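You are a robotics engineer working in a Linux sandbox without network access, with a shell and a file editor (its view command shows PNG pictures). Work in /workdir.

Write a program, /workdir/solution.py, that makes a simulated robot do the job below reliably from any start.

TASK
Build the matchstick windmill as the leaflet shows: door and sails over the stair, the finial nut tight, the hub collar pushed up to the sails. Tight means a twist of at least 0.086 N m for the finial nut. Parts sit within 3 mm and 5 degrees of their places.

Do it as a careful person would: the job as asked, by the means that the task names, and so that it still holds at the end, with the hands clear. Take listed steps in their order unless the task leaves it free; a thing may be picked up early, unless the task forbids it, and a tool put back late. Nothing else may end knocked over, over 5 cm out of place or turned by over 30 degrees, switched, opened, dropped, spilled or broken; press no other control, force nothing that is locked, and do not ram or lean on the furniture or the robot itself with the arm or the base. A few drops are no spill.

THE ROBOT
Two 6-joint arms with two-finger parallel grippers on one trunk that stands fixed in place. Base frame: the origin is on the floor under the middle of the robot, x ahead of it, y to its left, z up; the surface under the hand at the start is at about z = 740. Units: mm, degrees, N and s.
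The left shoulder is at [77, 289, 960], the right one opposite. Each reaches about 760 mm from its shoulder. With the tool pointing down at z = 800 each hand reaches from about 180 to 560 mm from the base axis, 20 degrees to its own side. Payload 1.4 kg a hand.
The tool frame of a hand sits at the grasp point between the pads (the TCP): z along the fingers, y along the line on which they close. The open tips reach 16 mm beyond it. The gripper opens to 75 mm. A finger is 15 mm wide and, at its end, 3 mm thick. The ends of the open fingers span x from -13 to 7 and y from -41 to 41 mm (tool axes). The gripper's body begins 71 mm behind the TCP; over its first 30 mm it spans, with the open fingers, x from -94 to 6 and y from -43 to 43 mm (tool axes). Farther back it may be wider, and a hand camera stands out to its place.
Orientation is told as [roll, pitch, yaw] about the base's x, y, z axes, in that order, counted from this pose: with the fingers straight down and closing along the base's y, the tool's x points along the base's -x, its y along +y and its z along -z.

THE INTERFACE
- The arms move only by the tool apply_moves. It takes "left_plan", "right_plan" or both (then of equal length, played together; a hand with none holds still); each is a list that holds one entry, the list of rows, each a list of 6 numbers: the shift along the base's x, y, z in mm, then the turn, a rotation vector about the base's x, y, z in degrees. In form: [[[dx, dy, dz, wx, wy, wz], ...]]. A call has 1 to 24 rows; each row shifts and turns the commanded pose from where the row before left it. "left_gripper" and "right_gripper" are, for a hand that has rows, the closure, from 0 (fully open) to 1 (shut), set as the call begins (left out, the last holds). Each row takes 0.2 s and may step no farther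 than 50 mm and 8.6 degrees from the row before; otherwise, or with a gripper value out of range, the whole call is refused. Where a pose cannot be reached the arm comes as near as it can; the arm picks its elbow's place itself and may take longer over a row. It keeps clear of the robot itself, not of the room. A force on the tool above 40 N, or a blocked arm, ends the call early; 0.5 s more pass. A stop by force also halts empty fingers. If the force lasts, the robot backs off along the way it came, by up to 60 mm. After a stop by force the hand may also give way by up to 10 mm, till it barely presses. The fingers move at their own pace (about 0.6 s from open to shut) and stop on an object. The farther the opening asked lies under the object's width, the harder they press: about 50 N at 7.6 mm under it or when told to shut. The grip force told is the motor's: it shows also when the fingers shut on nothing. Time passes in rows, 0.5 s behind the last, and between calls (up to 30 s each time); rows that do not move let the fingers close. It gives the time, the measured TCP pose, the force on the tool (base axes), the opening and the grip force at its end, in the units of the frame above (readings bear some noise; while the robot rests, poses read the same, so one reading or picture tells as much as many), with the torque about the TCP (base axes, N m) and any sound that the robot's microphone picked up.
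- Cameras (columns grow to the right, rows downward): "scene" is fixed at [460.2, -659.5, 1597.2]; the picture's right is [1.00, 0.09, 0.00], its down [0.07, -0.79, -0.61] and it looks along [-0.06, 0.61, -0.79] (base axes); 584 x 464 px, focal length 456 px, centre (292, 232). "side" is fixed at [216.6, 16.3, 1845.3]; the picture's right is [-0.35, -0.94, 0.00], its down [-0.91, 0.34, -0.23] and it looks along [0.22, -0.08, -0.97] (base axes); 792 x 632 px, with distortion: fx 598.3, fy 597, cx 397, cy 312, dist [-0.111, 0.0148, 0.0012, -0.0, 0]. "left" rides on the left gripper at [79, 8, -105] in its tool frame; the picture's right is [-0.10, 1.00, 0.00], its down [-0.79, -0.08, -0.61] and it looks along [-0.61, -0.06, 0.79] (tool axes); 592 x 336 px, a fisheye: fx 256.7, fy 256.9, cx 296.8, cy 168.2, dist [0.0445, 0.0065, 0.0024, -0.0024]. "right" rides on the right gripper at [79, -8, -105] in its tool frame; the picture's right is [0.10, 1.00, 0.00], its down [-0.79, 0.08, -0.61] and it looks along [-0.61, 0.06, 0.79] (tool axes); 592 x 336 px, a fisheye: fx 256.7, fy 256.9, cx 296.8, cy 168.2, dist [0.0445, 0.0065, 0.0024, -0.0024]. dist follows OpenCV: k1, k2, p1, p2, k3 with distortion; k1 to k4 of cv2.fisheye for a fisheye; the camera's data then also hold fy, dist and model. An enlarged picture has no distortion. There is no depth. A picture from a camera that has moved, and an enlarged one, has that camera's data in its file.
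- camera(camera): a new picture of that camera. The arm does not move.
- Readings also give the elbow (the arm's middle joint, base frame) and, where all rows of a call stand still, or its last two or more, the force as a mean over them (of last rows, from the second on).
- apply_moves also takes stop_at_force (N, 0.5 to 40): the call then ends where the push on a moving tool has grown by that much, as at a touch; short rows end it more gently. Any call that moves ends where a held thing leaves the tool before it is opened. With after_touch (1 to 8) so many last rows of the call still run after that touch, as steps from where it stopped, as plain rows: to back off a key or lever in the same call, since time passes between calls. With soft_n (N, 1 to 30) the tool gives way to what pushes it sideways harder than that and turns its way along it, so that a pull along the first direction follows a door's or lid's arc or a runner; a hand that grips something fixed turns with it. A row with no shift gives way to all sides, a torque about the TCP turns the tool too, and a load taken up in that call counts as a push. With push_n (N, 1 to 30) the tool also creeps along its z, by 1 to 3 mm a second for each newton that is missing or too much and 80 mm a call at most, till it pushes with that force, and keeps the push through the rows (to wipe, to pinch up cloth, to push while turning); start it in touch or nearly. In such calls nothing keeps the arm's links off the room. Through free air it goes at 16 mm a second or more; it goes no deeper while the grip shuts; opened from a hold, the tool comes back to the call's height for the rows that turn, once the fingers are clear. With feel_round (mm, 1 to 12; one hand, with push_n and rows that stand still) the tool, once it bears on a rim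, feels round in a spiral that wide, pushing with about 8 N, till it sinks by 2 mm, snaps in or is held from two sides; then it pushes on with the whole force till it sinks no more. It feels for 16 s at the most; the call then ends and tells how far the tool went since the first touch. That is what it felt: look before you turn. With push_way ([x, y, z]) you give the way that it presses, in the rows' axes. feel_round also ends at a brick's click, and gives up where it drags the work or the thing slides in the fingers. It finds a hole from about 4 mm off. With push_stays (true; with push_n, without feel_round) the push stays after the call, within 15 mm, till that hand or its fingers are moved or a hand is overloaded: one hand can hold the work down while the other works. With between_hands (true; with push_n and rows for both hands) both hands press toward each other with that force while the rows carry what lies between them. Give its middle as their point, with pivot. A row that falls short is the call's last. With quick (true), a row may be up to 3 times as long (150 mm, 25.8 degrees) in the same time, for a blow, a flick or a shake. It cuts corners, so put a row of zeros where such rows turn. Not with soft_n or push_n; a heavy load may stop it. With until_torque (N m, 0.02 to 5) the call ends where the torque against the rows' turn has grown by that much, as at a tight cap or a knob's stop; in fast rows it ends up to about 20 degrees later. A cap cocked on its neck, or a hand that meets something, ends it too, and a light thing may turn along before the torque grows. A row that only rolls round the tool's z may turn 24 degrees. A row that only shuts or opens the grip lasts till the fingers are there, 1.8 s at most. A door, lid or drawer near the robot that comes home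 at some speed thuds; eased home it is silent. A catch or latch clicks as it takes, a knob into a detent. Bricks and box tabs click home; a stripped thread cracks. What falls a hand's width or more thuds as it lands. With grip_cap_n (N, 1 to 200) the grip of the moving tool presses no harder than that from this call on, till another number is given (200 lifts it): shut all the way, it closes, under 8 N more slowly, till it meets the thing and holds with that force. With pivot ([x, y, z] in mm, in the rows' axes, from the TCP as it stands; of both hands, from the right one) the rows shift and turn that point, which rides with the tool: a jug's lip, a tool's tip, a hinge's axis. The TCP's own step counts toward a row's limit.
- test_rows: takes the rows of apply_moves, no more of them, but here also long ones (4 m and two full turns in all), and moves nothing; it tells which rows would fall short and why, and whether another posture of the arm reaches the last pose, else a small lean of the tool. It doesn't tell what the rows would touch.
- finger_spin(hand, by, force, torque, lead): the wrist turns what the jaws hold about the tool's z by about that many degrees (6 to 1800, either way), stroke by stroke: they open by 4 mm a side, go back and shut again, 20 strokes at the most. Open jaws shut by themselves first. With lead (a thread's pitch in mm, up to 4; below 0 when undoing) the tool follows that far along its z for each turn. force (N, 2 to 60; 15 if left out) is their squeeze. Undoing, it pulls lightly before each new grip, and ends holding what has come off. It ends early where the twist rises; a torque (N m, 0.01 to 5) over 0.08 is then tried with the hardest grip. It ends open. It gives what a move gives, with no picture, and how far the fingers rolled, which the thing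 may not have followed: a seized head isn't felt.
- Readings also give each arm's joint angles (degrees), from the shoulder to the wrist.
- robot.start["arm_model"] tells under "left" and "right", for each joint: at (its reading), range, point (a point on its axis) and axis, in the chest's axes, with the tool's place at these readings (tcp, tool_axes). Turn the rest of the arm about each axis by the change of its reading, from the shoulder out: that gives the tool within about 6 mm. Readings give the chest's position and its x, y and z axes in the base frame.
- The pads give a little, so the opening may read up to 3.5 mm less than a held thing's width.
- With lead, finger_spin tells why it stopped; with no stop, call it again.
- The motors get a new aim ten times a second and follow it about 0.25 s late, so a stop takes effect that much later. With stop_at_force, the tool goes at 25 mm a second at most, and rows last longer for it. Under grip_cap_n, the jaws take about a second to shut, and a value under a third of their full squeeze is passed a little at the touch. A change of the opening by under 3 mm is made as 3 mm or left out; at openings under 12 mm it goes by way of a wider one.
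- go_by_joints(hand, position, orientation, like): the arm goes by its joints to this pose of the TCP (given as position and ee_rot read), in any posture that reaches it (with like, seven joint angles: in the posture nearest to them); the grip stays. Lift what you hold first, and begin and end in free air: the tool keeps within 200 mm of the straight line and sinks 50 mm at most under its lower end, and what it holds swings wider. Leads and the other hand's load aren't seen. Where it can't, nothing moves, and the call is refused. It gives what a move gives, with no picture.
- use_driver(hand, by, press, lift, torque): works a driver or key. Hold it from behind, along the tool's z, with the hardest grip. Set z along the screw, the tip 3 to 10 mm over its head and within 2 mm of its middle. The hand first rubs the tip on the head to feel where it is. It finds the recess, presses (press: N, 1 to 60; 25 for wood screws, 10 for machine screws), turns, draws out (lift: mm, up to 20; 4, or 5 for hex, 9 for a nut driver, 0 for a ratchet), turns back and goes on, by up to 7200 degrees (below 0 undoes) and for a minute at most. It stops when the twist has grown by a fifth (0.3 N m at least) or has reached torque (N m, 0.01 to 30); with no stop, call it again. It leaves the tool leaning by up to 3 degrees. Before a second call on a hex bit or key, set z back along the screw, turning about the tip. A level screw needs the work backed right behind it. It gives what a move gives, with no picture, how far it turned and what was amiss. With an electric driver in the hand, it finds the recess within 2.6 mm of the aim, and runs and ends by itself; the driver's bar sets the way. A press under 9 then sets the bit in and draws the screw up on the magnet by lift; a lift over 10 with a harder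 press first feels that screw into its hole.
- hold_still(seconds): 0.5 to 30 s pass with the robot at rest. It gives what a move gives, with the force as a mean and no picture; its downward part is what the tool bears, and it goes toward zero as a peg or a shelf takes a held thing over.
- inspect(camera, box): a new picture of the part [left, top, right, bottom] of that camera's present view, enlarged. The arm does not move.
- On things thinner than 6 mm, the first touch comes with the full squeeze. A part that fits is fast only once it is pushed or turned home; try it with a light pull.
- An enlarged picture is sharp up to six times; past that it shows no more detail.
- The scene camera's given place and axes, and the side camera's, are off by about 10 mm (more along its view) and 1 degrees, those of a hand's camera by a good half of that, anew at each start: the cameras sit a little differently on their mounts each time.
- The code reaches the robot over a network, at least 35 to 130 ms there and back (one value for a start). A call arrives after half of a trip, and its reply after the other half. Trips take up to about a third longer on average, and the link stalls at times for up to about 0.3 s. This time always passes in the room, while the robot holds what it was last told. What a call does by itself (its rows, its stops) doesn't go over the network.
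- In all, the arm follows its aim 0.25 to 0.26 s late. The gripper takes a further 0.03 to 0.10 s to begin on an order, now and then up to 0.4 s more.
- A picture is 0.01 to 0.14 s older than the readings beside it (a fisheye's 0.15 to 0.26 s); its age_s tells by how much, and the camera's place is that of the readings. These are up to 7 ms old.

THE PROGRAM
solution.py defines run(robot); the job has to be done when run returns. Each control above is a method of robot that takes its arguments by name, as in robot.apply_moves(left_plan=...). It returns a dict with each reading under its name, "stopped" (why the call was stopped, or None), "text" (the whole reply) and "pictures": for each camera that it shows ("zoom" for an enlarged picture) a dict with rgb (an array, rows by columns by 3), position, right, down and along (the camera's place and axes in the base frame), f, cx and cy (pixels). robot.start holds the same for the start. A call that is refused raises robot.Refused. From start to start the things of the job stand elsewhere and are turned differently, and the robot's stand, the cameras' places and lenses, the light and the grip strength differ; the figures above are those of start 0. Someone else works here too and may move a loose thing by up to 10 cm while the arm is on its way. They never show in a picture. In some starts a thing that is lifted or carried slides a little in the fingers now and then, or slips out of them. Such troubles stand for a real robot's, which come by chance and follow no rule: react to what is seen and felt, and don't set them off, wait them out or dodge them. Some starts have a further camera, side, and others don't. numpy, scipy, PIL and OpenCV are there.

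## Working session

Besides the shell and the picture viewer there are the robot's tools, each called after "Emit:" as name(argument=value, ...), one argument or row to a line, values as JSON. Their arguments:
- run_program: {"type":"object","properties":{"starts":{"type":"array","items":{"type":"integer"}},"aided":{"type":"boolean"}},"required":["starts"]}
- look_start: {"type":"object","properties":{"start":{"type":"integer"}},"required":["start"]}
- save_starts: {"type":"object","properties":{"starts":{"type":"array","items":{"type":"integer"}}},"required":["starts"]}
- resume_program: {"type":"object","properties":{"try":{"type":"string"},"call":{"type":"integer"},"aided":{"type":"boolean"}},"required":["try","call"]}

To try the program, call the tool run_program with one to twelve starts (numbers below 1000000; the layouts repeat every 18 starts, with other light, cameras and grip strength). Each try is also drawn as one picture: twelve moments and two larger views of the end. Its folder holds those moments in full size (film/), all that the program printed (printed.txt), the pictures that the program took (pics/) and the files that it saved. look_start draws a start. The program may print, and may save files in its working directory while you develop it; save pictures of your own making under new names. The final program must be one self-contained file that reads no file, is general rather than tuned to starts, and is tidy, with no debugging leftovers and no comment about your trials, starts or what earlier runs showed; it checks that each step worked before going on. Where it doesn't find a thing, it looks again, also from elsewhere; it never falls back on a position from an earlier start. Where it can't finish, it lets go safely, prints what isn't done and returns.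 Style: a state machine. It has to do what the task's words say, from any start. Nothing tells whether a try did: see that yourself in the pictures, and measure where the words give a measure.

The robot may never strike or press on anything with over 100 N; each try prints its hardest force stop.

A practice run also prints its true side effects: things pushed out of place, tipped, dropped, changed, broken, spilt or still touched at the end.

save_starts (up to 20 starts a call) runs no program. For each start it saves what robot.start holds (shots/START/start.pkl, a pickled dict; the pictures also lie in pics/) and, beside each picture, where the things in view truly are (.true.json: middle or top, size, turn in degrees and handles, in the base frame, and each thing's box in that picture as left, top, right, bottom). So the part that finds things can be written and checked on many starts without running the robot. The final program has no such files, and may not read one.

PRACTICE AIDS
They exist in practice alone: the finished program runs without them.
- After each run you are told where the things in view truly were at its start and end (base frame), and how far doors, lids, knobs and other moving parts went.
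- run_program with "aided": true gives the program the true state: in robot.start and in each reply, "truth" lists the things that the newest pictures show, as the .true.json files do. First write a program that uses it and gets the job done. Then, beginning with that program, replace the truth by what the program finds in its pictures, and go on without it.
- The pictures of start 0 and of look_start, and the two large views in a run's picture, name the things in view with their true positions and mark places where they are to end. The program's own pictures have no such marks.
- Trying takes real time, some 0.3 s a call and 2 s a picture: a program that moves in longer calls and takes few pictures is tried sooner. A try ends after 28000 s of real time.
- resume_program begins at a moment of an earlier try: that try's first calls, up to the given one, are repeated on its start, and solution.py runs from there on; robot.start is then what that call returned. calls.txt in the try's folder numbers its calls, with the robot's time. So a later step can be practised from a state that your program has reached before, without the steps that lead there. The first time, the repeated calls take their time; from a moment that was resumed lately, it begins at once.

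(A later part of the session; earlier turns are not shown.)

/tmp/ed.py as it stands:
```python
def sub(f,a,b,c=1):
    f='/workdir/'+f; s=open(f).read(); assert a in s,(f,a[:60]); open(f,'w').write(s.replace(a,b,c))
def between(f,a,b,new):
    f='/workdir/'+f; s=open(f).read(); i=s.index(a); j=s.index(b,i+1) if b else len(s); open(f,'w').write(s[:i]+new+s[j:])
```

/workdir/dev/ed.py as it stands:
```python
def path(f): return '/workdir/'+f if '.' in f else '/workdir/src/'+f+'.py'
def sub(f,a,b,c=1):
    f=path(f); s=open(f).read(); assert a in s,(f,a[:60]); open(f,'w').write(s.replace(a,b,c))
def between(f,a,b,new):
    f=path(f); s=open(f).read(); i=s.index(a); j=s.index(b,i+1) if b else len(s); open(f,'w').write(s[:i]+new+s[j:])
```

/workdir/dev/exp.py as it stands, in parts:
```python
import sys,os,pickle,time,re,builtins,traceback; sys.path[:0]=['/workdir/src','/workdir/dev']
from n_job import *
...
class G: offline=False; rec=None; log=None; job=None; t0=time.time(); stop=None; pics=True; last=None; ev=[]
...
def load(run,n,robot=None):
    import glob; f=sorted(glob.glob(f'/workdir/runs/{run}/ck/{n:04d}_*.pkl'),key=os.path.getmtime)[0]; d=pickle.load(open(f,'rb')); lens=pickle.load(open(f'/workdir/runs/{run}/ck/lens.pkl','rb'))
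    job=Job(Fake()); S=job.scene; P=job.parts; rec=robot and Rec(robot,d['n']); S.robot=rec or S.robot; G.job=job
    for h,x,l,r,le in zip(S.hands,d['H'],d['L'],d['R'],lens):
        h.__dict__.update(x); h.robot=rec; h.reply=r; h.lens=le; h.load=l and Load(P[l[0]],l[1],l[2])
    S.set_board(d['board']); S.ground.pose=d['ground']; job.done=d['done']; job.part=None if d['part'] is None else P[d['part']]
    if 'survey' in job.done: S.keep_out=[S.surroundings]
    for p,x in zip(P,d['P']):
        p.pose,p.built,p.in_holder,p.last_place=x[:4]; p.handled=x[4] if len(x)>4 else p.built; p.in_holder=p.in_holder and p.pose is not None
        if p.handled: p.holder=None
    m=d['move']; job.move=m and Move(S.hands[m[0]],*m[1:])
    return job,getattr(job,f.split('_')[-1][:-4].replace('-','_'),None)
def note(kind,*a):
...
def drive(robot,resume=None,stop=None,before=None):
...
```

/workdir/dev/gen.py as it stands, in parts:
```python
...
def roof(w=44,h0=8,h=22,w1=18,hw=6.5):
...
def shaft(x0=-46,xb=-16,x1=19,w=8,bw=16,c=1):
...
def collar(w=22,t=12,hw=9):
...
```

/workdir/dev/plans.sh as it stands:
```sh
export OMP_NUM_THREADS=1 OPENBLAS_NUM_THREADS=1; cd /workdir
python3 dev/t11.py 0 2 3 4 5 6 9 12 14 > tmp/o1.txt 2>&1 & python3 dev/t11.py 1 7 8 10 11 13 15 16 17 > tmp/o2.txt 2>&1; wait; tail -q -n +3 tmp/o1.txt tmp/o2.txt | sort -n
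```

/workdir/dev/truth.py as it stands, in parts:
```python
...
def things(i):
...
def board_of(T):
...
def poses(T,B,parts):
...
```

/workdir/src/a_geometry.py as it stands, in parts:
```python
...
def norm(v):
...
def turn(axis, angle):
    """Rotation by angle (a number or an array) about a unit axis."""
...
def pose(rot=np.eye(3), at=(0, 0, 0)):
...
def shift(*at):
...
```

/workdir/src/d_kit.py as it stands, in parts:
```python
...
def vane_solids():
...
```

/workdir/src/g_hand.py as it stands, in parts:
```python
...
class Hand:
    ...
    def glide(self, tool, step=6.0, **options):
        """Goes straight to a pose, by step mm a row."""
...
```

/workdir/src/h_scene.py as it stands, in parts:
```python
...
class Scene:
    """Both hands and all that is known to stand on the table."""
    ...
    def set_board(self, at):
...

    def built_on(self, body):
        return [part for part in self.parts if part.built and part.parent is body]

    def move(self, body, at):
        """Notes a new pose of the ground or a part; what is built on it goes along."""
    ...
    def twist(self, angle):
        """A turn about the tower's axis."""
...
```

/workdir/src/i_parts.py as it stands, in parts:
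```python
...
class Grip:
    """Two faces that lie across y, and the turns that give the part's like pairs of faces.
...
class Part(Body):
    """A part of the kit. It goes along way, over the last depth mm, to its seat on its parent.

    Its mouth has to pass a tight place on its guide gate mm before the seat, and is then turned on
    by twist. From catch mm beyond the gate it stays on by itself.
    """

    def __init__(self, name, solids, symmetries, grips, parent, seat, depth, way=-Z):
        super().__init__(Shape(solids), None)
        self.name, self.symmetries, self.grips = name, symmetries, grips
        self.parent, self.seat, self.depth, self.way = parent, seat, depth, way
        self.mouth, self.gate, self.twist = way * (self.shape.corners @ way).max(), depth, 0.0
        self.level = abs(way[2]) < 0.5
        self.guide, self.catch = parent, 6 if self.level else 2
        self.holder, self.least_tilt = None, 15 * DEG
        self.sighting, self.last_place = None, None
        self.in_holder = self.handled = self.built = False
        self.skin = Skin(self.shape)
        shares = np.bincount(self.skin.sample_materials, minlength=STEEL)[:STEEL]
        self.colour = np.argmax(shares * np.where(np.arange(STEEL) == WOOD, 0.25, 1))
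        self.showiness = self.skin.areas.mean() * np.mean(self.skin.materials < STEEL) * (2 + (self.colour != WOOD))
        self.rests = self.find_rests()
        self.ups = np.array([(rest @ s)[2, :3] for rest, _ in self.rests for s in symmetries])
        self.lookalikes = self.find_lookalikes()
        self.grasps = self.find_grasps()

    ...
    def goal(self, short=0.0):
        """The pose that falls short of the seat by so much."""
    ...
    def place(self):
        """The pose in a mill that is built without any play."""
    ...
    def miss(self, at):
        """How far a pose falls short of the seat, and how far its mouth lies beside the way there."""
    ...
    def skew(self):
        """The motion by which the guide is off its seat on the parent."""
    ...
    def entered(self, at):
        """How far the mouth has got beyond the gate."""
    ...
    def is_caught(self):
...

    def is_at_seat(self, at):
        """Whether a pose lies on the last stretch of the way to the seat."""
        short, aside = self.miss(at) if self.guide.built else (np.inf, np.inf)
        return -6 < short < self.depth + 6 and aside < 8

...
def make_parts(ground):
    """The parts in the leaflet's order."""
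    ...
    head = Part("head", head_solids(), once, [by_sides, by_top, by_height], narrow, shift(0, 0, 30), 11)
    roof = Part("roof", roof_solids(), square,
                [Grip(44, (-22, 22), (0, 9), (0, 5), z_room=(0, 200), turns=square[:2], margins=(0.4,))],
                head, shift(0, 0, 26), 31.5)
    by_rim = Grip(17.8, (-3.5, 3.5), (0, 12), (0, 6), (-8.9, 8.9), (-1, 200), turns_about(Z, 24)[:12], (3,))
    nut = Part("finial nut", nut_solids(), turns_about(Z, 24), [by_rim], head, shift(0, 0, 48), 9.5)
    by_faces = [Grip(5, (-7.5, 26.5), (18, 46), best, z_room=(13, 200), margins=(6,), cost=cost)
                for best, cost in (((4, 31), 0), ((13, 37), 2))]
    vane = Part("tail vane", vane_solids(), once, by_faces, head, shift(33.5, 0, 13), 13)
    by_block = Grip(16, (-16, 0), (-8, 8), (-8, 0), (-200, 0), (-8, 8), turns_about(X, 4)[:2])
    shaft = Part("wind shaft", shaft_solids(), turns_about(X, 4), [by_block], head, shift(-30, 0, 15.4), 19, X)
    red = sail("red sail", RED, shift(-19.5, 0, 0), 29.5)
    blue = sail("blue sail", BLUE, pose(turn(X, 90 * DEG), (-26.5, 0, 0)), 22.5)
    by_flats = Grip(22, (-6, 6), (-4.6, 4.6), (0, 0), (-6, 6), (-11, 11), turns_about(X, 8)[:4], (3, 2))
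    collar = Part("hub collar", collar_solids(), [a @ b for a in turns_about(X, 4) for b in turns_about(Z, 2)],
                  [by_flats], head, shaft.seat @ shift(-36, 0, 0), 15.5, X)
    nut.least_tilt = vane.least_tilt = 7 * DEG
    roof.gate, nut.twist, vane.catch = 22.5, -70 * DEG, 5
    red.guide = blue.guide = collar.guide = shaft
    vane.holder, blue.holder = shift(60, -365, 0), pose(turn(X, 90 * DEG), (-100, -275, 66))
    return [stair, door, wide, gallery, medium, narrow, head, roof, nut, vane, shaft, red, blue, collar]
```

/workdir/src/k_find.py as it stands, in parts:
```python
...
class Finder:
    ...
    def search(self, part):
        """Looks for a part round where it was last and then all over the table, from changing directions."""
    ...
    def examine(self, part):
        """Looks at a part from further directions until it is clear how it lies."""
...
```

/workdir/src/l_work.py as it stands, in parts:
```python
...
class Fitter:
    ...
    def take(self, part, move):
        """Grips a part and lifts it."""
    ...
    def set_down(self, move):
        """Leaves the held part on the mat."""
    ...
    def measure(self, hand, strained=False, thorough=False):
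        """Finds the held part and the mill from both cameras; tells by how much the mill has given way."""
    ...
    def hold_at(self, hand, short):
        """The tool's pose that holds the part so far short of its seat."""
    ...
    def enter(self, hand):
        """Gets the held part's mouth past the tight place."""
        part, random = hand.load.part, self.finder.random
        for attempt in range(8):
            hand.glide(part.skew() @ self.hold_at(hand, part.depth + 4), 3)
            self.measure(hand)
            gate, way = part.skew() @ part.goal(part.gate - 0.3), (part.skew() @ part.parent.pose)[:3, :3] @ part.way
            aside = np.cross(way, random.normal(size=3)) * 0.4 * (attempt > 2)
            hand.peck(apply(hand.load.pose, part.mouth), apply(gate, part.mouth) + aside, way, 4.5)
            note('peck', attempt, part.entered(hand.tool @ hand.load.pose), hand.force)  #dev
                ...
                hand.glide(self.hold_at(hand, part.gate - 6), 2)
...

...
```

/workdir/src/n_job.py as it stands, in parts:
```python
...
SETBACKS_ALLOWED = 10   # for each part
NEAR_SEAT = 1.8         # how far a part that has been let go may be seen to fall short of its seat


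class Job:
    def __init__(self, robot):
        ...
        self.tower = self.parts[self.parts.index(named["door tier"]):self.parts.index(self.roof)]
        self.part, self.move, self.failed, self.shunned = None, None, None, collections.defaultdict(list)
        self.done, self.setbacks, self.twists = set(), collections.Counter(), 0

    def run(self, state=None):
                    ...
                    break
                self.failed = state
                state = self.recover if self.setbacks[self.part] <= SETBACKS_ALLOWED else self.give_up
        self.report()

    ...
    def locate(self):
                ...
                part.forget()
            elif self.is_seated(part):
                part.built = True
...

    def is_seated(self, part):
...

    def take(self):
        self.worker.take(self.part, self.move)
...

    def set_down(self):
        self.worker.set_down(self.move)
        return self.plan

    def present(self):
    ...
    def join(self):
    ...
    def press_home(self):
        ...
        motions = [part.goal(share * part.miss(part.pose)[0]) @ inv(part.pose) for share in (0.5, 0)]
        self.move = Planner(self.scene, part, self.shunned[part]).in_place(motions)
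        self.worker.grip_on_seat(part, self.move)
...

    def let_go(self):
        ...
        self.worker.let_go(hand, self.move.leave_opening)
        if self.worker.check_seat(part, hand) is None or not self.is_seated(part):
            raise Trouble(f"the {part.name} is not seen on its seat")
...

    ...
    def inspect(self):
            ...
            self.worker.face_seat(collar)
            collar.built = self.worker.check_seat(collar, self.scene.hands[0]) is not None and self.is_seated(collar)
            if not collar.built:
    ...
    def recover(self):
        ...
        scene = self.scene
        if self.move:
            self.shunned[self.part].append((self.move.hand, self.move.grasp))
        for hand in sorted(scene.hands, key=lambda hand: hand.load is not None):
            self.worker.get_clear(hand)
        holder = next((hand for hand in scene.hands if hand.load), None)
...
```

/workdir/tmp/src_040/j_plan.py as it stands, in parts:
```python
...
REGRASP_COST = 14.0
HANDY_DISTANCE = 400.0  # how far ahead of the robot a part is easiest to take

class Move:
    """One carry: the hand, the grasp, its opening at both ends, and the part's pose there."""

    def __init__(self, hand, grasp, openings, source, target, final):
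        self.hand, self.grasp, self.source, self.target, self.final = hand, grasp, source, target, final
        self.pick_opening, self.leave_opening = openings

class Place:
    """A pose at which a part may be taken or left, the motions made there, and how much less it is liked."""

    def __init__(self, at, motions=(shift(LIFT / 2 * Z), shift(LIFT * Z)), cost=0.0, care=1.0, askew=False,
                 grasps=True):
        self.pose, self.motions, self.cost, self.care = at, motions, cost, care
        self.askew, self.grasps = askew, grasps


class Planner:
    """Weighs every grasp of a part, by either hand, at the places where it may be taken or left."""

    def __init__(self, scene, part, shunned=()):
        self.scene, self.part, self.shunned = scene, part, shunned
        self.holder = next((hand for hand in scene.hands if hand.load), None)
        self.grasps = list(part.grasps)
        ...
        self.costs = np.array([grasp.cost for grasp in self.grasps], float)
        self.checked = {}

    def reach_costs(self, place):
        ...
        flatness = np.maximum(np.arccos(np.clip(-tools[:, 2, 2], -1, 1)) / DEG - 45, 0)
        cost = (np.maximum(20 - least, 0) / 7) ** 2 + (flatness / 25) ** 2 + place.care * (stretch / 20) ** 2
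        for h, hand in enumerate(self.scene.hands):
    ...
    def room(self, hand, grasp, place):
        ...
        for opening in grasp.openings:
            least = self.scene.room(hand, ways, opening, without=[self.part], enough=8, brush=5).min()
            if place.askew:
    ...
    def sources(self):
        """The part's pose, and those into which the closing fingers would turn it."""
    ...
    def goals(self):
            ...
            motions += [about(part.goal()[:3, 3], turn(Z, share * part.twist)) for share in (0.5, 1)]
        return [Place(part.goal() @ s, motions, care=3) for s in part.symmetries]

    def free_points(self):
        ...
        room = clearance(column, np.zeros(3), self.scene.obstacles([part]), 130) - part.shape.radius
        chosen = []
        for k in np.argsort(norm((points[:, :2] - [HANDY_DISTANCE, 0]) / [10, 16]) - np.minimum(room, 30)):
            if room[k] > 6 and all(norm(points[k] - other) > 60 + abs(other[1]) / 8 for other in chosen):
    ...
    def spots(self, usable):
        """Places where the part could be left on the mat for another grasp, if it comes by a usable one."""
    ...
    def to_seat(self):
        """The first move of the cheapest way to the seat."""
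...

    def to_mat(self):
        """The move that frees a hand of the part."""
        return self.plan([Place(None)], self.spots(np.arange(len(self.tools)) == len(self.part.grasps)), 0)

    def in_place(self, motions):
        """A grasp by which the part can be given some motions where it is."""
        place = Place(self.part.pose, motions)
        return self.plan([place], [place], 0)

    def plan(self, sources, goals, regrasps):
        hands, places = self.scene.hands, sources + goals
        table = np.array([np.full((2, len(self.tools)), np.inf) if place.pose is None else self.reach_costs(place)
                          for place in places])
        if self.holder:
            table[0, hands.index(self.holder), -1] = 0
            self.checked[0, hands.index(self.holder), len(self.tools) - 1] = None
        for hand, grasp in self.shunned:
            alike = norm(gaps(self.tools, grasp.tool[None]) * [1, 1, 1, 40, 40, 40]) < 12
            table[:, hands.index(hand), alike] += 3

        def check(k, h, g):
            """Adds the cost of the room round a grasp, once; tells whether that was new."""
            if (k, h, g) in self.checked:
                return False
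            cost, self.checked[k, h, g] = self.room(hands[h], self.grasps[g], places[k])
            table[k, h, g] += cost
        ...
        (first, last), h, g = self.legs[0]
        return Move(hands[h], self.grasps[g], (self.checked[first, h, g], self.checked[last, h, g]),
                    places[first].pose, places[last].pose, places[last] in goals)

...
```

```bash
cd /workdir && cp -r src tmp/src_041 && cat > tmp/e1.py <<'E'
import sys; sys.path.insert(0,'/workdir/dev')
from ed import *
sub('l_work','''            hand.glide(part.skew() @ self.hold_at(hand, part.depth + 4), 3)
            self.measure(hand)
''','''            for hover in (4.5, 7, 9):
                hand.glide(part.skew() @ self.hold_at(hand, part.depth + hover), 3)
                if part.entered(hand.tool @ hand.load.pose) < part.gate - part.depth - 2:
                    break
            self.measure(hand)
''')
sub('i_parts','''    Its mouth has to pass a tight place on its guide gate mm before the seat, and is then turned on
    by twist. From catch mm beyond the gate it stays on by itself.
''','''    Its mouth has to pass a tight place on its guide gate mm before the seat, and is then turned on
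    by twist. From catch mm beyond the gate it stays on by itself. Once let go, it may fall short of
    its seat by leeway mm, which is more where a later step takes it home.
''')
sub('i_parts','''        self.guide, self.catch = parent, 6 if self.level else 2
''','''        self.guide, self.catch, self.leeway = parent, 6 if self.level else 2, 1.8
''')
sub('i_parts','''        self.sighting, self.last_place = None, None
''','''        self.sighting, self.last_place, self.shunned = None, None, []
''')
sub('i_parts','''    def is_at_seat(self, at):''','''    def is_seated(self):
        return self.is_caught() and self.miss(self.pose)[0] < self.leeway

    def is_at_seat(self, at):''')
sub('i_parts','''    vane = Part("tail vane", vane_solids(), once, by_faces, head, shift(33.5, 0, 13), 13)
''','''    by_edges = Grip(34, (-2.5, 2.5), (27, 39), (0, 33), (-2.5, 2.5), turns=[pose(turn(Z, 90 * DEG), (9.5, 0, 0))],
                    margins=(-0.3,), cost=6)
    vane = Part("tail vane", vane_solids(), once, by_faces + [by_edges], head, shift(33.5, 0, 13), 13)
''')
sub('i_parts','''    roof.gate, nut.twist, vane.catch = 22.5, -70 * DEG, 5
''','''    roof.gate, vane.catch = 22.5, 5
    nut.twist, nut.catch, nut.leeway = -70 * DEG, 1.5, 8
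    shaft.leeway = red.leeway = blue.leeway = 3
''')
sub('h_scene','''    def built_on(self, body):''','''    def next_part(self):
        return next((part for part in self.parts if not part.built), None)

    def built_on(self, body):''')
sub('j_plan','''    """A pose at which a part may be taken or left, the motions made there, and how much less it is liked."""

    def __init__(self, at, motions=(shift(LIFT / 2 * Z), shift(LIFT * Z)), cost=0.0, care=1.0, askew=False,
                 grasps=True):
        self.pose, self.motions, self.cost, self.care = at, motions, cost, care
        self.askew, self.grasps = askew, grasps
''','''    """A pose at which a part may be taken or left, the motions made there, and how much less it is liked."""

    def __init__(self, at, motions=(shift(LIFT / 2 * Z), shift(LIFT * Z)), cost=0.0, seat=False, askew=False,
                 grasps=True):
        self.pose, self.motions, self.cost = at, motions, cost
        self.seat, self.askew, self.grasps = seat, askew, grasps
''')
sub('j_plan','''(flatness / 25) ** 2 + place.care * (stretch / 20) ** 2''','''(flatness / 25) ** 2 + (stretch / (12 if place.seat else 20)) ** 2''')
sub('j_plan','''motions, care=3)''','''motions, seat=True)''')
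sub('j_plan','''places[last] in goals)''','''places[last].seat)''')
sub('j_plan','''    def __init__(self, scene, part, shunned=()):
        self.scene, self.part, self.shunned = scene, part, shunned
''','''    def __init__(self, scene, part, unheeded=()):
        self.scene, self.part, self.unheeded = scene, part, [part, *unheeded]
''')
sub('j_plan','''        self.checked = {}
''','''        self.checked, self.cost, self.legs = {}, np.inf, []
''')
sub('j_plan','''without=[self.part], enough=8''','''without=self.unheeded, enough=8''')
sub('j_plan','''in self.shunned:''','''in self.part.shunned:''')
sub('j_plan','''        chosen = []
''','''        wanted, chosen = self.scene.next_part(), []
        if wanted is not part and wanted.pose is not None:
            room = np.minimum(room, norm(points - wanted.centre) - wanted.shape.radius - part.shape.radius - NEIGHBOURHOOD)
''')
sub('j_plan','''HANDY_DISTANCE =''','''NEIGHBOURHOOD = 60.0    # how near another part has to be to hinder a grasp
HANDY_DISTANCE =''')
between('j_plan','    def to_mat(self):','    def in_place(','''    def to_mat(self):
        """The move that takes the part to a free place on the mat."""
        usable = (np.arange(len(self.tools)) == len(self.part.grasps)) | (self.holder is None)
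        return self.plan([Place(None)] if self.holder else self.sources(), self.spots(usable), 0)

    def cost_of(self, way):
        with contextlib.suppress(NoWay):
            way(self)
        return self.cost

    def hindrance(self):
        """A loose part nearby that is worth moving aside before this one is taken, or None."""
        scene, part = self.scene, self.part
        near = [other for other in scene.parts if other is not part and not other.built and other.pose is not None
                and norm(other.centre - part.centre) < part.shape.radius + other.shape.radius + NEIGHBOURHOOD]
        best, least = None, self.cost_of(Planner.to_seat) - REGRASP_COST if near else 0
        for other in near:
            cost = Planner(scene, part, [other]).cost_of(Planner.to_seat) if least > 4 else np.inf
            if cost < least:
                cost += Planner(scene, other).cost_of(Planner.to_mat) / 2
            if cost < least:
                best, least = other, cost
        return best

''')
sub('n_job','''NEAR_SEAT = 1.8         # how far a part that has been let go may be seen to fall short of its seat
''','')
sub('n_job','''        self.part, self.move, self.failed, self.shunned = None, None, None, collections.defaultdict(list)
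''','''        self.part, self.move = None, None
''')
sub('n_job','''                self.failed = state
''','')
between('n_job','''            elif self.is_seated(part):''','''    def take(self):''','''            elif part.is_seated():
                part.built = True
                return self.choose
            elif part.is_caught():
                return self.press_home
        if part.pose is None:
            self.finder.search(part)
        self.finder.examine(part)
        return self.make_room

    def make_room(self):
        """Turns to a neighbour first, if that is in the way."""
        self.part = Planner(self.scene, self.part).hindrance() or self.part
        self.finder.examine(self.part)
        return self.plan

    def plan(self):
        """Plans the next carry: toward the seat, or aside for a part whose turn has not come."""
        planner = Planner(self.scene, self.part)
        self.move = planner.to_seat() if self.part is self.scene.next_part() else planner.to_mat()
        note('plan', planner, self.move)  #dev
        if not self.move.hand.load:
            return self.take
        return self.present if self.move.final else self.set_down

''')
sub('n_job','''        self.worker.set_down(self.move)
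        return self.plan
''','''        self.worker.set_down(self.move)
        return self.choose
''')
sub('n_job','''Planner(self.scene, part, self.shunned[part])''','''Planner(self.scene, part)''')
sub('n_job','''or not self.is_seated(part):''','''or not part.is_seated():''')
sub('n_job','''and self.is_seated(collar)''','''and collar.is_seated()''')
sub('n_job','''        if self.move:
            self.shunned[self.part].append((self.move.hand, self.move.grasp))
''','''        if self.move:
            self.move.part.shunned.append((self.move.hand, self.move.grasp))
            self.move = None
''')
sub('j_plan','''    """One carry: the hand, the grasp, its opening at both ends, and the part's pose there."""

    def __init__(self, hand, grasp, openings, source, target, final):
        self.hand, self.grasp, self.source, self.target, self.final = hand, grasp, source, target, final
''','''    """One carry of a part: the hand, the grasp, its opening at both ends, and the part's pose there."""

    def __init__(self, part, hand, grasp, openings, source, target, final):
        self.part, self.hand, self.grasp = part, hand, grasp
        self.source, self.target, self.final = source, target, final
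''')
sub('j_plan','''return Move(hands[h],''','''return Move(self.part, hands[h],''')
E
python3 tmp/e1.py && sed -i 's/job.move=m and Move(S.hands\[m\[0\]\]/job.move=m and Move(job.part,S.hands[m[0]]/' dev/exp.py && cat > dev/t11.py <<'E'
from truth import *
import pickle,time
class R: pass
t=time.time(); r=R(); r.start=pickle.load(open('shots/0/start.pkl','rb')); S=Scene(r); S.parts=make_parts(S.ground); S.keep_out=[S.surroundings]; print(time.time()-t)
print([(p.name,len(p.grasps),[round(t/DEG) for _,t in p.rests]) for p in S.parts])
for i in map(int,sys.argv[1:] or range(18)):
    T=things(i); B=board_of(T); S.set_board(shift(*B,752)); Q=poses(T,B,S.parts); t=time.time(); out=[]
    for p in S.parts: p.pose=Q.get(p.name); p.built=False; p.in_holder=p.holder is not None
    for p in S.parts:
        if p.pose is None: out.append(p.name[:4]+':?')
        else:
          try:
            while h:=Planner(S,p).hindrance():
                m=Planner(S,h).to_mat(); h.pose=m.target; h.in_holder=False; out.append('(%s aside for %s)'%(h.name[:4],p.name[:4]))
            pl=Planner(S,p); m=pl.to_seat(); lean=np.arccos(-(m.target@m.grasp.tool)[2,2])/DEG
            (len(pl.legs)>1 or pl.cost>12) and out.append('%s:%s%.0f'%(p.name[:4],''.join('LR'[h] for _,h,_ in pl.legs),pl.cost-REGRASP_COST*(len(pl.legs)-1)))
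          except Trouble as e: out.append(p.name[:4]+':FAIL')
        p.pose=p.goal(); p.built=True; p.in_holder=False
    print(i,B,'%.0fs'%(time.time()-t),' '.join(out))
E
time bash dev/plans.sh; head -2 tmp/o1.txt
```

```text
0 [474.  30.] 2s roof:R13 fini:R18
1 [474.  30.] 4s stai:LL6 head:L15
2 [374.  80.] 8s stai:LL4 head:L13 wind:RL6 hub :RL6
3 [374. 180.] 11s head:RL12 roof:RL6 fini:L17 tail:L14 wind:LL6 red :R14 hub :R20
4 [374.  30.] 6s wind:RL6 hub :RL6
5 [474.  80.] 6s stai:LL5 head:R17 roof:R13 tail:RL11 red :L12
6 [424. 180.] 8s stai:RL15 roof:R16 tail:RL11 hub :RL4
7 [424. 180.] 25s (blue aside for fini) fini:RR19 tail:RL11 hub :RL4
8 [474.  80.] 15s stai:L19 head:RR19 fini:R23 tail:RL15
9 [474. 130.] 14s head:R22 fini:RL26 tail:RL11 hub :R13
10 [524. 180.] 14s stai:LL5 head:RLL12 roof:RL9 tail:RL15 red :L25
11 [474. 230.] 14s stai:L16 fini:RL27 tail:RL14
12 [474. 130.] 16s stai:LL5 head:LL14 roof:RL8 fini:R20 tail:RL11 red :L16 hub :R13
13 [424.  80.] 3s hub :R19
14 [374. 180.] 11s stai:L18 fini:LL20 tail:L14 wind:LL6 red :L20 hub :R20
15 [474. 130.] 14s door:LL5 roof:R18 fini:L21 tail:RL11 red :R13 hub :R13
16 [424.  80.] 3s hub :R19
17 [474.  30.] 3s head:R15 red :RR26
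8.34893012046814
[('stair', 109, [65, 25, 25, 23, 6, 23]), ('door tier', 408, [62, 22, 22, 22, 22, 22, 22, 22, 22, 5, 5, 5, 5, 13, 13, 13, 13, 15]), ('wide tier', 408, [60, 22, 22, 7, 16, 15]), ('gallery', 360, [80, 6, 14, 18]), ('medium tier', 396, [57, 22, 22, 11, 19, 16]), ('narrow tier', 396, [54, 22, 22, 13, 16]), ('head', 160, [56, 32, 32, 18, 18, 18, 19]), ('roof', 144, [65, 7, 38]), ('finial nut', 816, [48, 9]), ('tail vane', 200, [10, 80, 80, 9, 8]), ('wind shaft', 272, [34, 6]), ('red sail', 459, [16, 73]), ('blue sail', 459, [16, 73]), ('hub collar', 544, [23, 61, 23])]
real	1m45.520s
user	3m6.105s
sys	0m0.856s
```

```bash
cd /workdir
cat > solution.py <<'E'
import sys; sys.path.insert(0,'/workdir/dev')
from exp import *
def run(robot): drive(robot,stop=lambda j,n: n=='recover' and len(G.ev)>9)
E
python3 build.py
```

```text
unused names: []
unused members: ['faces', 'force']
long lines: 14 lines 3147
```

Emit:
run_program(
  starts=[36,38,40,41,42,45],
)

```text
start 36: the program ran to its end; ended at 1686 s after 884 calls; force stops 0; side effects: mill sails red is still touched; picture: runs/041_start36/film.png
truly, at the start (base frame, mm): door tier middle [522.0, 294.0, 772.0], turned -36.0 degrees; wide tier middle [306.0, 31.0, 768.0], turned -115.0 degrees; mill gallery middle [343.0, 188.0, 766.0], turned 92.0 degrees; medium tier middle [562.0, 138.0, 772.0], turned -32.0 degrees; narrow tier middle [513.0, 434.0, 772.0], turned -128.0 degrees; door stair middle [599.0, 263.0, 758.0], turned -99.0 degrees; mill head middle [529.0, -172.0, 781.0], turned -40.0 degrees; mill roof middle [594.0, -401.0, 759.0], turned 0.0 degrees; tail vane middle [543.0, -335.0, 778.0], turned -90.0 degrees; wind shaft middle [400.0, -110.0, 760.0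], turned -90.0 degrees; sail arm middle [493.0, -302.0, 764.0], turned -94.0 degrees; sail arm middle [374.0, -245.0, 818.0], turned 178.0 degrees; hub collar middle [374.0, -340.0, 763.0], turned -90.0 degrees; finial nut middle [557.0, -95.0, 761.0], turned -7.0 degrees; rubbing cork middle [319.0, -532.0, 771.0], turned -90.0 degrees; burnisher middle [389.0, -532.0, 779.0], turned -90.0 degrees
truly, at the end (base frame, mm): door tier middle [499.0, 30.0, 784.0], turned -92.0 degrees; wide tier middle [499.0, 30.0, 814.0], turned -92.0 degrees; mill gallery middle [499.0, 30.0, 838.0], turned 87.0 degrees; medium tier middle [500.0, 30.0, 862.0], turned -2.0 degrees; narrow tier middle [500.0, 30.0, 892.0], turned 178.0 degrees; door stair middle [452.0, 30.0, 770.0], turned -90.0 degrees; mill head middle [508.0, 29.0, 931.0], turned -91.0 degrees; mill roof middle [500.0, 30.0, 939.0], turned 91.0 degrees; tail vane middle [542.0, 28.0, 941.0], turned -91.0 degrees; wind shaft middle [456.0, 31.0, 916.0], turned -92.0 degrees; sail arm middle [493.0, -302.0, 795.0], turned -94.0 degrees; sail arm middle [374.0, -245.0, 818.0], turned 170.0 degrees; hub collar middle [374.0, -340.0, 763.0], turned -90.0 degrees; finial nut middle [500.0, 29.0, 962.0], turned -131.0 degrees; stain bottle middle [464.0, -532.0, 778.0], turned -90.0 degrees; mill ground middle [489.0, 30.0, 763.0], turned -90.0 degrees
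setback: the left arm was stopped: stopped in row 6 (left hand): the held thing left the tool; the commanded pose is now the measured one
setback: the gallery is not where it was
setback: the gallery is not where it was
setback: the gallery is not where it was
setback: the gallery is not where it was
setback: the gallery is not where it was
setback: the gallery is not where it was
setback: the gallery is not where it was
    output = tuple(x.copy() for x in output)
    output = tuple(x.copy() for x in output)
                   ~~~~~~^^
numpy._core._exceptions._ArrayMemoryError: Unable to allocate 5.80 TiB for an array with shape (1147700, 694271) and data type float64

calls 884 2445s

start 38: the program ran to its end; ended at 1613 s after 852 calls; force stops 0; side effects: none; picture: runs/041_start38/film.png
truly, at the start (base frame, mm): door tier middle [506.0, 104.0, 772.0], turned 84.0 degrees; wide tier middle [346.0, 259.0, 772.0], turned -177.0 degrees; mill gallery middle [335.0, 486.0, 766.0], turned 75.0 degrees; medium tier middle [246.0, 42.0, 772.0], turned 73.0 degrees; narrow tier middle [228.0, 516.0, 768.0], turned 51.0 degrees; door stair middle [273.0, 356.0, 758.0], turned 97.0 degrees; mill head middle [210.0, -70.0, 778.0], turned 155.0 degrees; mill roof middle [464.0, -168.0, 763.0], turned -134.0 degrees; tail vane middle [443.0, -285.0, 778.0], turned -90.0 degrees; wind shaft middle [300.0, -60.0, 760.0], turned -90.0 degrees; sail arm middle [378.0, -171.0, 764.0], turned -56.0 degrees; sail arm middle [274.0, -195.0, 818.0], turned 5.0 degrees; hub collar middle [274.0, -290.0, 763.0], turned -90.0 degrees; finial nut middle [312.0, -169.0, 761.0], turned 15.0 degrees; mill ground middle [389.0, 80.0, 763.0], turned -90.0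 degrees; windmill kit board middle [374.0, 80.0, 759.0], turned -90.0 degrees
truly, at the end (base frame, mm): door tier middle [399.0, 80.0, 784.0], turned -92.0 degrees; wide tier middle [399.0, 80.0, 814.0], turned 90.0 degrees; mill gallery middle [399.0, 79.0, 838.0], turned -180.0 degrees; medium tier middle [399.0, 79.0, 862.0], turned 92.0 degrees; narrow tier middle [399.0, 79.0, 892.0], turned 3.0 degrees; door stair middle [351.0, 81.0, 770.0], turned -90.0 degrees; mill head middle [407.0, 80.0, 931.0], turned -86.0 degrees; mill roof middle [399.0, 80.0, 939.0], turned -174.0 degrees; tail vane middle [441.0, 83.0, 941.0], turned -86.0 degrees; wind shaft middle [356.0, 77.0, 916.0], turned -86.0 degrees; sail arm middle [378.0, -171.0, 764.0], turned -56.0 degrees; sail arm middle [274.0, -195.0, 818.0], turned 175.0 degrees; hub collar middle [274.0, -290.0, 763.0], turned -90.0 degrees; finial nut middle [399.0, 80.0, 962.0], turned -112.0 degrees; windmill kit board middle [374.0, 80.0, 759.0], turned -90.0 degrees; mill ground middle [389.0, 80.0, 763.0], turned -90.0 degrees
setback: the stair lies otherwise than was thought
setback: the left hand finds no place to look from
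setback: the left hand finds no place to look from
setback: the left hand finds no place to look from
setback: something keeps the fingers from the wind shaft
setback: something keeps the fingers from the wind shaft
setback: something keeps the fingers from the wind shaft
setback: something keeps the fingers from the wind shaft
setback: something keeps the fingers from the wind shaft
setback: something keeps the fingers from the red sail
stopped at recover red sail
calls 852 2445s

start 40: the program ran to its end; ended at 2498 s after 1297 calls; force stops 0; side effects: none; picture: runs/041_start40/film.png
truly, at the start (base frame, mm): door tier middle [398.0, 253.0, 772.0], turned -82.0 degrees; wide tier middle [204.0, -27.0, 768.0], turned 61.0 degrees; mill gallery middle [457.0, 386.0, 766.0], turned 72.0 degrees; medium tier middle [225.0, 117.0, 772.0], turned -127.0 degrees; narrow tier middle [503.0, 286.0, 772.0], turned 111.0 degrees; door stair middle [268.0, 225.0, 758.0], turned -65.0 degrees; mill head middle [421.0, -105.0, 781.0], turned -101.0 degrees; mill roof middle [421.0, -183.0, 763.0], turned 111.0 degrees; tail vane middle [443.0, -335.0, 778.0], turned -90.0 degrees; wind shaft middle [300.0, -110.0, 760.0], turned -90.0 degrees; sail arm middle [297.0, -210.0, 764.0], turned 178.0 degrees; sail arm middle [274.0, -245.0, 818.0], turned 175.0 degrees; hub collar middle [274.0, -340.0, 763.0], turned -90.0 degrees; finial nut middle [514.0, -278.0, 761.0], turned 106.0 degrees; mill ground middle [389.0, 30.0, 763.0], turned -90.0 degrees; windmill kit board middle [374.0, 30.0, 759.0], turned -90.0 degrees
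truly, at the end (base frame, mm): door tier middle [399.0, 30.0, 784.0], turned -90.0 degrees; wide tier middle [399.0, 30.0, 814.0], turned -88.0 degrees; mill gallery middle [399.0, 29.0, 838.0], turned 4.0 degrees; medium tier middle [399.0, 29.0, 862.0], turned 96.0 degrees; narrow tier middle [399.0, 29.0, 892.0], turned 99.0 degrees; door stair middle [351.0, 30.0, 770.0], turned -91.0 degrees; mill head middle [406.0, 31.0, 931.0], turned -78.0 degrees; mill roof middle [399.0, 30.0, 939.0], turned -167.0 degrees; tail vane middle [440.0, 37.0, 941.0], turned -79.0 degrees; wind shaft middle [443.0, -103.0, 777.0], turned -83.0 degrees; sail arm middle [439.0, -102.0, 782.0], turned -84.0 degrees; sail arm middle [430.0, -99.0, 791.0], turned -158.0 degrees; hub collar middle [35.0, -153.0, 57.0], turned -161.0 degrees; finial nut middle [399.0, 29.0, 962.0], turned -120.0 degrees; burnisher middle [289.0, -532.0, 779.0], turned -90.0 degrees; rubbing cork middle [219.0, -532.0, 771.0], turned -90.0 degrees
setback: the right hand finds no place to look from
setback: the right hand finds no place to look from
setback: the right hand finds no place to look from
setback: the hub collar is not where it was
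setback: the hub collar and its seat are not seen well
setback: the hub collar does not go on
setback: the hub collar is not where it was
setback: the hub collar is not to be found
setback: the hub collar is not to be found
setback: the wind shaft is not to be found
stopped at recover wind shaft
calls 1297 3662s

start 41: the program ran to its end; ended at 2472 s after 1205 calls; force stops 0; side effects: mill sails red on the floor; picture: runs/041_start41/film.png
truly, at the start (base frame, mm): door tier middle [308.0, 73.0, 769.0], turned -11.0 degrees; wide tier middle [335.0, 470.0, 772.0], turned 19.0 degrees; mill gallery middle [581.0, 393.0, 766.0], turned 143.0 degrees; medium tier middle [531.0, 220.0, 772.0], turned 44.0 degrees; narrow tier middle [325.0, 163.0, 772.0], turned 21.0 degrees; door stair middle [342.0, 262.0, 758.0], turned 56.0 degrees; mill head middle [605.0, -39.0, 781.0], turned -167.0 degrees; mill roof middle [591.0, -336.0, 763.0], turned -143.0 degrees; tail vane middle [543.0, -285.0, 778.0], turned -90.0 degrees; wind shaft middle [400.0, -60.0, 760.0], turned -90.0 degrees; sail arm middle [453.0, -151.0, 764.0], turned -170.0 degrees; sail arm middle [374.0, -195.0, 818.0], turned 7.0 degrees; hub collar middle [374.0, -290.0, 763.0], turned -90.0 degrees; finial nut middle [326.0, -155.0, 760.0], turned 19.0 degrees; windmill kit board middle [474.0, 80.0, 759.0], turned -90.0 degrees; mill ground middle [489.0, 80.0, 763.0], turned -90.0 degrees
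truly, at the end (base frame, mm): door tier middle [499.0, 80.0, 784.0], turned -88.0 degrees; wide tier middle [506.0, -6.0, 796.0], turned 101.0 degrees; mill gallery middle [510.0, -28.0, 786.0], turned -79.0 degrees; medium tier middle [515.0, -50.0, 776.0], turned 10.0 degrees; narrow tier middle [500.0, -89.0, 772.0], turned 166.0 degrees; door stair middle [451.0, 80.0, 770.0], turned -90.0 degrees; mill head middle [533.0, -161.0, 774.0], turned 119.0 degrees; mill roof middle [530.0, -170.0, 771.0], turned -153.0 degrees; tail vane middle [576.0, -165.0, 755.0], turned 126.0 degrees; wind shaft middle [479.0, -175.0, 780.0], turned 113.0 degrees; sail arm middle [255.0, 222.0, 3.0], turned 101.0 degrees; sail arm middle [374.0, -195.0, 818.0], turned 152.0 degrees; hub collar middle [374.0, -290.0, 763.0], turned -90.0 degrees; finial nut middle [539.0, -189.0, 760.0], turned 59.0 degrees; mill ground middle [489.0, 80.0, 763.0], turned -90.0 degrees; windmill kit board middle [474.0, 80.0, 759.0], turned -90.0 degrees
setback: the red sail is not seen on its seat
setback: the red sail is not where it was
setback: the red sail is not where it was
setback: the wind shaft does not go on
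setback: the red sail is not where it was
setback: the right arm finds no free way
setback: the red sail is not where it was
setback: the gallery is not where it was
setback: the gallery is not where it was
setback: the gallery is not where it was
stopped at recover gallery
calls 1205 3338s

start 42: the program ran to its end; ended at 2444 s after 1260 calls; force stops 0; side effects: none; picture: runs/041_start42/film.png
truly, at the start (base frame, mm): door tier middle [292.0, 323.0, 772.0], turned -134.0 degrees; wide tier middle [515.0, 478.0, 772.0], turned 164.0 degrees; mill gallery middle [458.0, 606.0, 765.0], turned 0.0 degrees; medium tier middle [295.0, 101.0, 772.0], turned 59.0 degrees; narrow tier middle [447.0, 315.0, 772.0], turned -12.0 degrees; door stair middle [257.0, 228.0, 752.0], turned -154.0 degrees; mill head middle [467.0, 17.0, 781.0], turned 175.0 degrees; mill roof middle [589.0, -182.0, 759.0], turned -66.0 degrees; tail vane middle [493.0, -185.0, 778.0], turned -90.0 degrees; wind shaft middle [350.0, 40.0, 760.0], turned -90.0 degrees; sail arm middle [545.0, 31.0, 764.0], turned -98.0 degrees; sail arm middle [324.0, -95.0, 818.0], turned -3.0 degrees; hub collar middle [324.0, -190.0, 763.0], turned -90.0 degrees; finial nut middle [387.0, 9.0, 761.0], turned 14.0 degrees; mill ground middle [439.0, 180.0, 763.0], turned -90.0 degrees; windmill kit board middle [424.0, 180.0, 759.0], turned -90.0 degrees
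truly, at the end (base frame, mm): door tier middle [449.0, 180.0, 784.0], turned -88.0 degrees; wide tier middle [449.0, 180.0, 814.0], turned 91.0 degrees; mill gallery middle [450.0, 180.0, 838.0], turned -91.0 degrees; medium tier middle [450.0, 181.0, 862.0], turned 89.0 degrees; narrow tier middle [450.0, 181.0, 892.0], turned -1.0 degrees; door stair middle [401.0, 180.0, 770.0], turned -87.0 degrees; mill head middle [458.0, 181.0, 931.0], turned -90.0 degrees; mill roof middle [451.0, 181.0, 939.0], turned 2.0 degrees; tail vane middle [493.0, 181.0, 941.0], turned -90.0 degrees; wind shaft middle [320.0, -40.0, 778.0], turned -150.0 degrees; sail arm middle [317.0, -37.0, 782.0], turned -151.0 degrees; sail arm middle [314.0, -31.0, 789.0], turned 119.0 degrees; hub collar middle [357.0, 226.0, 763.0], turned -176.0 degrees; finial nut middle [451.0, 181.0, 962.0], turned -128.0 degrees; burnisher middle [339.0, -382.0, 779.0], turned -90.0 degrees; rubbing cork middle [269.0, -382.0, 771.0], turned -90.0 degrees
setback: the hub collar is not seen in the hand
setback: the hub collar and its seat are not seen well
setback: the hub collar does not slide on
setback: the hub collar is not seen in the hand
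setback: the hub collar is not seen in the hand
setback: the hub collar is not seen in the hand
setback: the hub collar is not seen in the hand
setback: the hub collar is not seen on its seat
setback: the hub collar is not seen on its seat
setback: the wind shaft is not where it was
stopped at recover wind shaft
calls 1260 3628s

start 45: the program ran to its end; ended at 2487 s after 1398 calls; force stops 0; side effects: mill sails blue is still touched; mill hub is still touched; picture: runs/041_start45/film.png
truly, at the start (base frame, mm): door tier middle [572.0, 264.0, 772.0], turned -95.0 degrees; wide tier middle [349.0, 492.0, 772.0], turned 97.0 degrees; mill gallery middle [572.0, 448.0, 766.0], turned -14.0 degrees; medium tier middle [442.0, 549.0, 772.0], turned -89.0 degrees; narrow tier middle [368.0, 343.0, 772.0], turned 170.0 degrees; door stair middle [494.0, 430.0, 758.0], turned 172.0 degrees; mill head middle [613.0, -209.0, 781.0], turned -179.0 degrees; mill roof middle [467.0, -81.0, 763.0], turned 69.0 degrees; tail vane middle [543.0, -235.0, 778.0], turned -90.0 degrees; wind shaft middle [401.0, -10.0, 760.0], turned -90.0 degrees; sail arm middle [398.0, 19.0, 764.0], turned 176.0 degrees; sail arm middle [374.0, -145.0, 818.0], turned -174.0 degrees; hub collar middle [374.0, -240.0, 763.0], turned -90.0 degrees; finial nut middle [595.0, 95.0, 761.0], turned -141.0 degrees; rubbing cork middle [319.0, -432.0, 771.0], turned -90.0 degrees; burnisher middle [389.0, -432.0, 779.0], turned -90.0 degrees
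truly, at the end (base frame, mm): door tier middle [499.0, 130.0, 785.0], turned -91.0 degrees; wide tier middle [500.0, 131.0, 815.0], turned 89.0 degrees; mill gallery middle [500.0, 131.0, 839.0], turned -91.0 degrees; medium tier middle [501.0, 131.0, 863.0], turned 179.0 degrees; narrow tier middle [502.0, 132.0, 893.0], turned 179.0 degrees; door stair middle [451.0, 130.0, 770.0], turned -90.0 degrees; mill head middle [510.0, 132.0, 931.0], turned -91.0 degrees; mill roof middle [503.0, 132.0, 939.0], turned 91.0 degrees; tail vane middle [545.0, 131.0, 941.0], turned -91.0 degrees; wind shaft middle [458.0, 132.0, 917.0], turned 180.0 degrees; sail arm middle [452.0, 132.0, 916.0], turned 91.0 degrees; sail arm middle [445.0, 132.0, 916.0], turned 46.0 degrees; hub collar middle [433.0, 132.0, 916.0], turned -92.0 degrees; finial nut middle [503.0, 133.0, 962.0], turned 98.0 degrees; mill ground middle [489.0, 130.0, 763.0], turned -90.0 degrees; windmill kit board middle [474.0, 130.0, 759.0], turned -90.0 degrees
setback: the finial nut is not seen in the hand
setback: the wind shaft does not go on
setback: the wind shaft does not go on
setback: the wind shaft does not go on
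setback: the wind shaft lies otherwise than was thought
setback: the wind shaft and its seat are not seen well
setback: the wind shaft is not seen on its seat
setback: the hub collar does not go on
setback: the hub collar is not seen on its seat
setback: the hub collar and its seat are not seen well
stopped at recover hub collar
calls 1398 3614s
```

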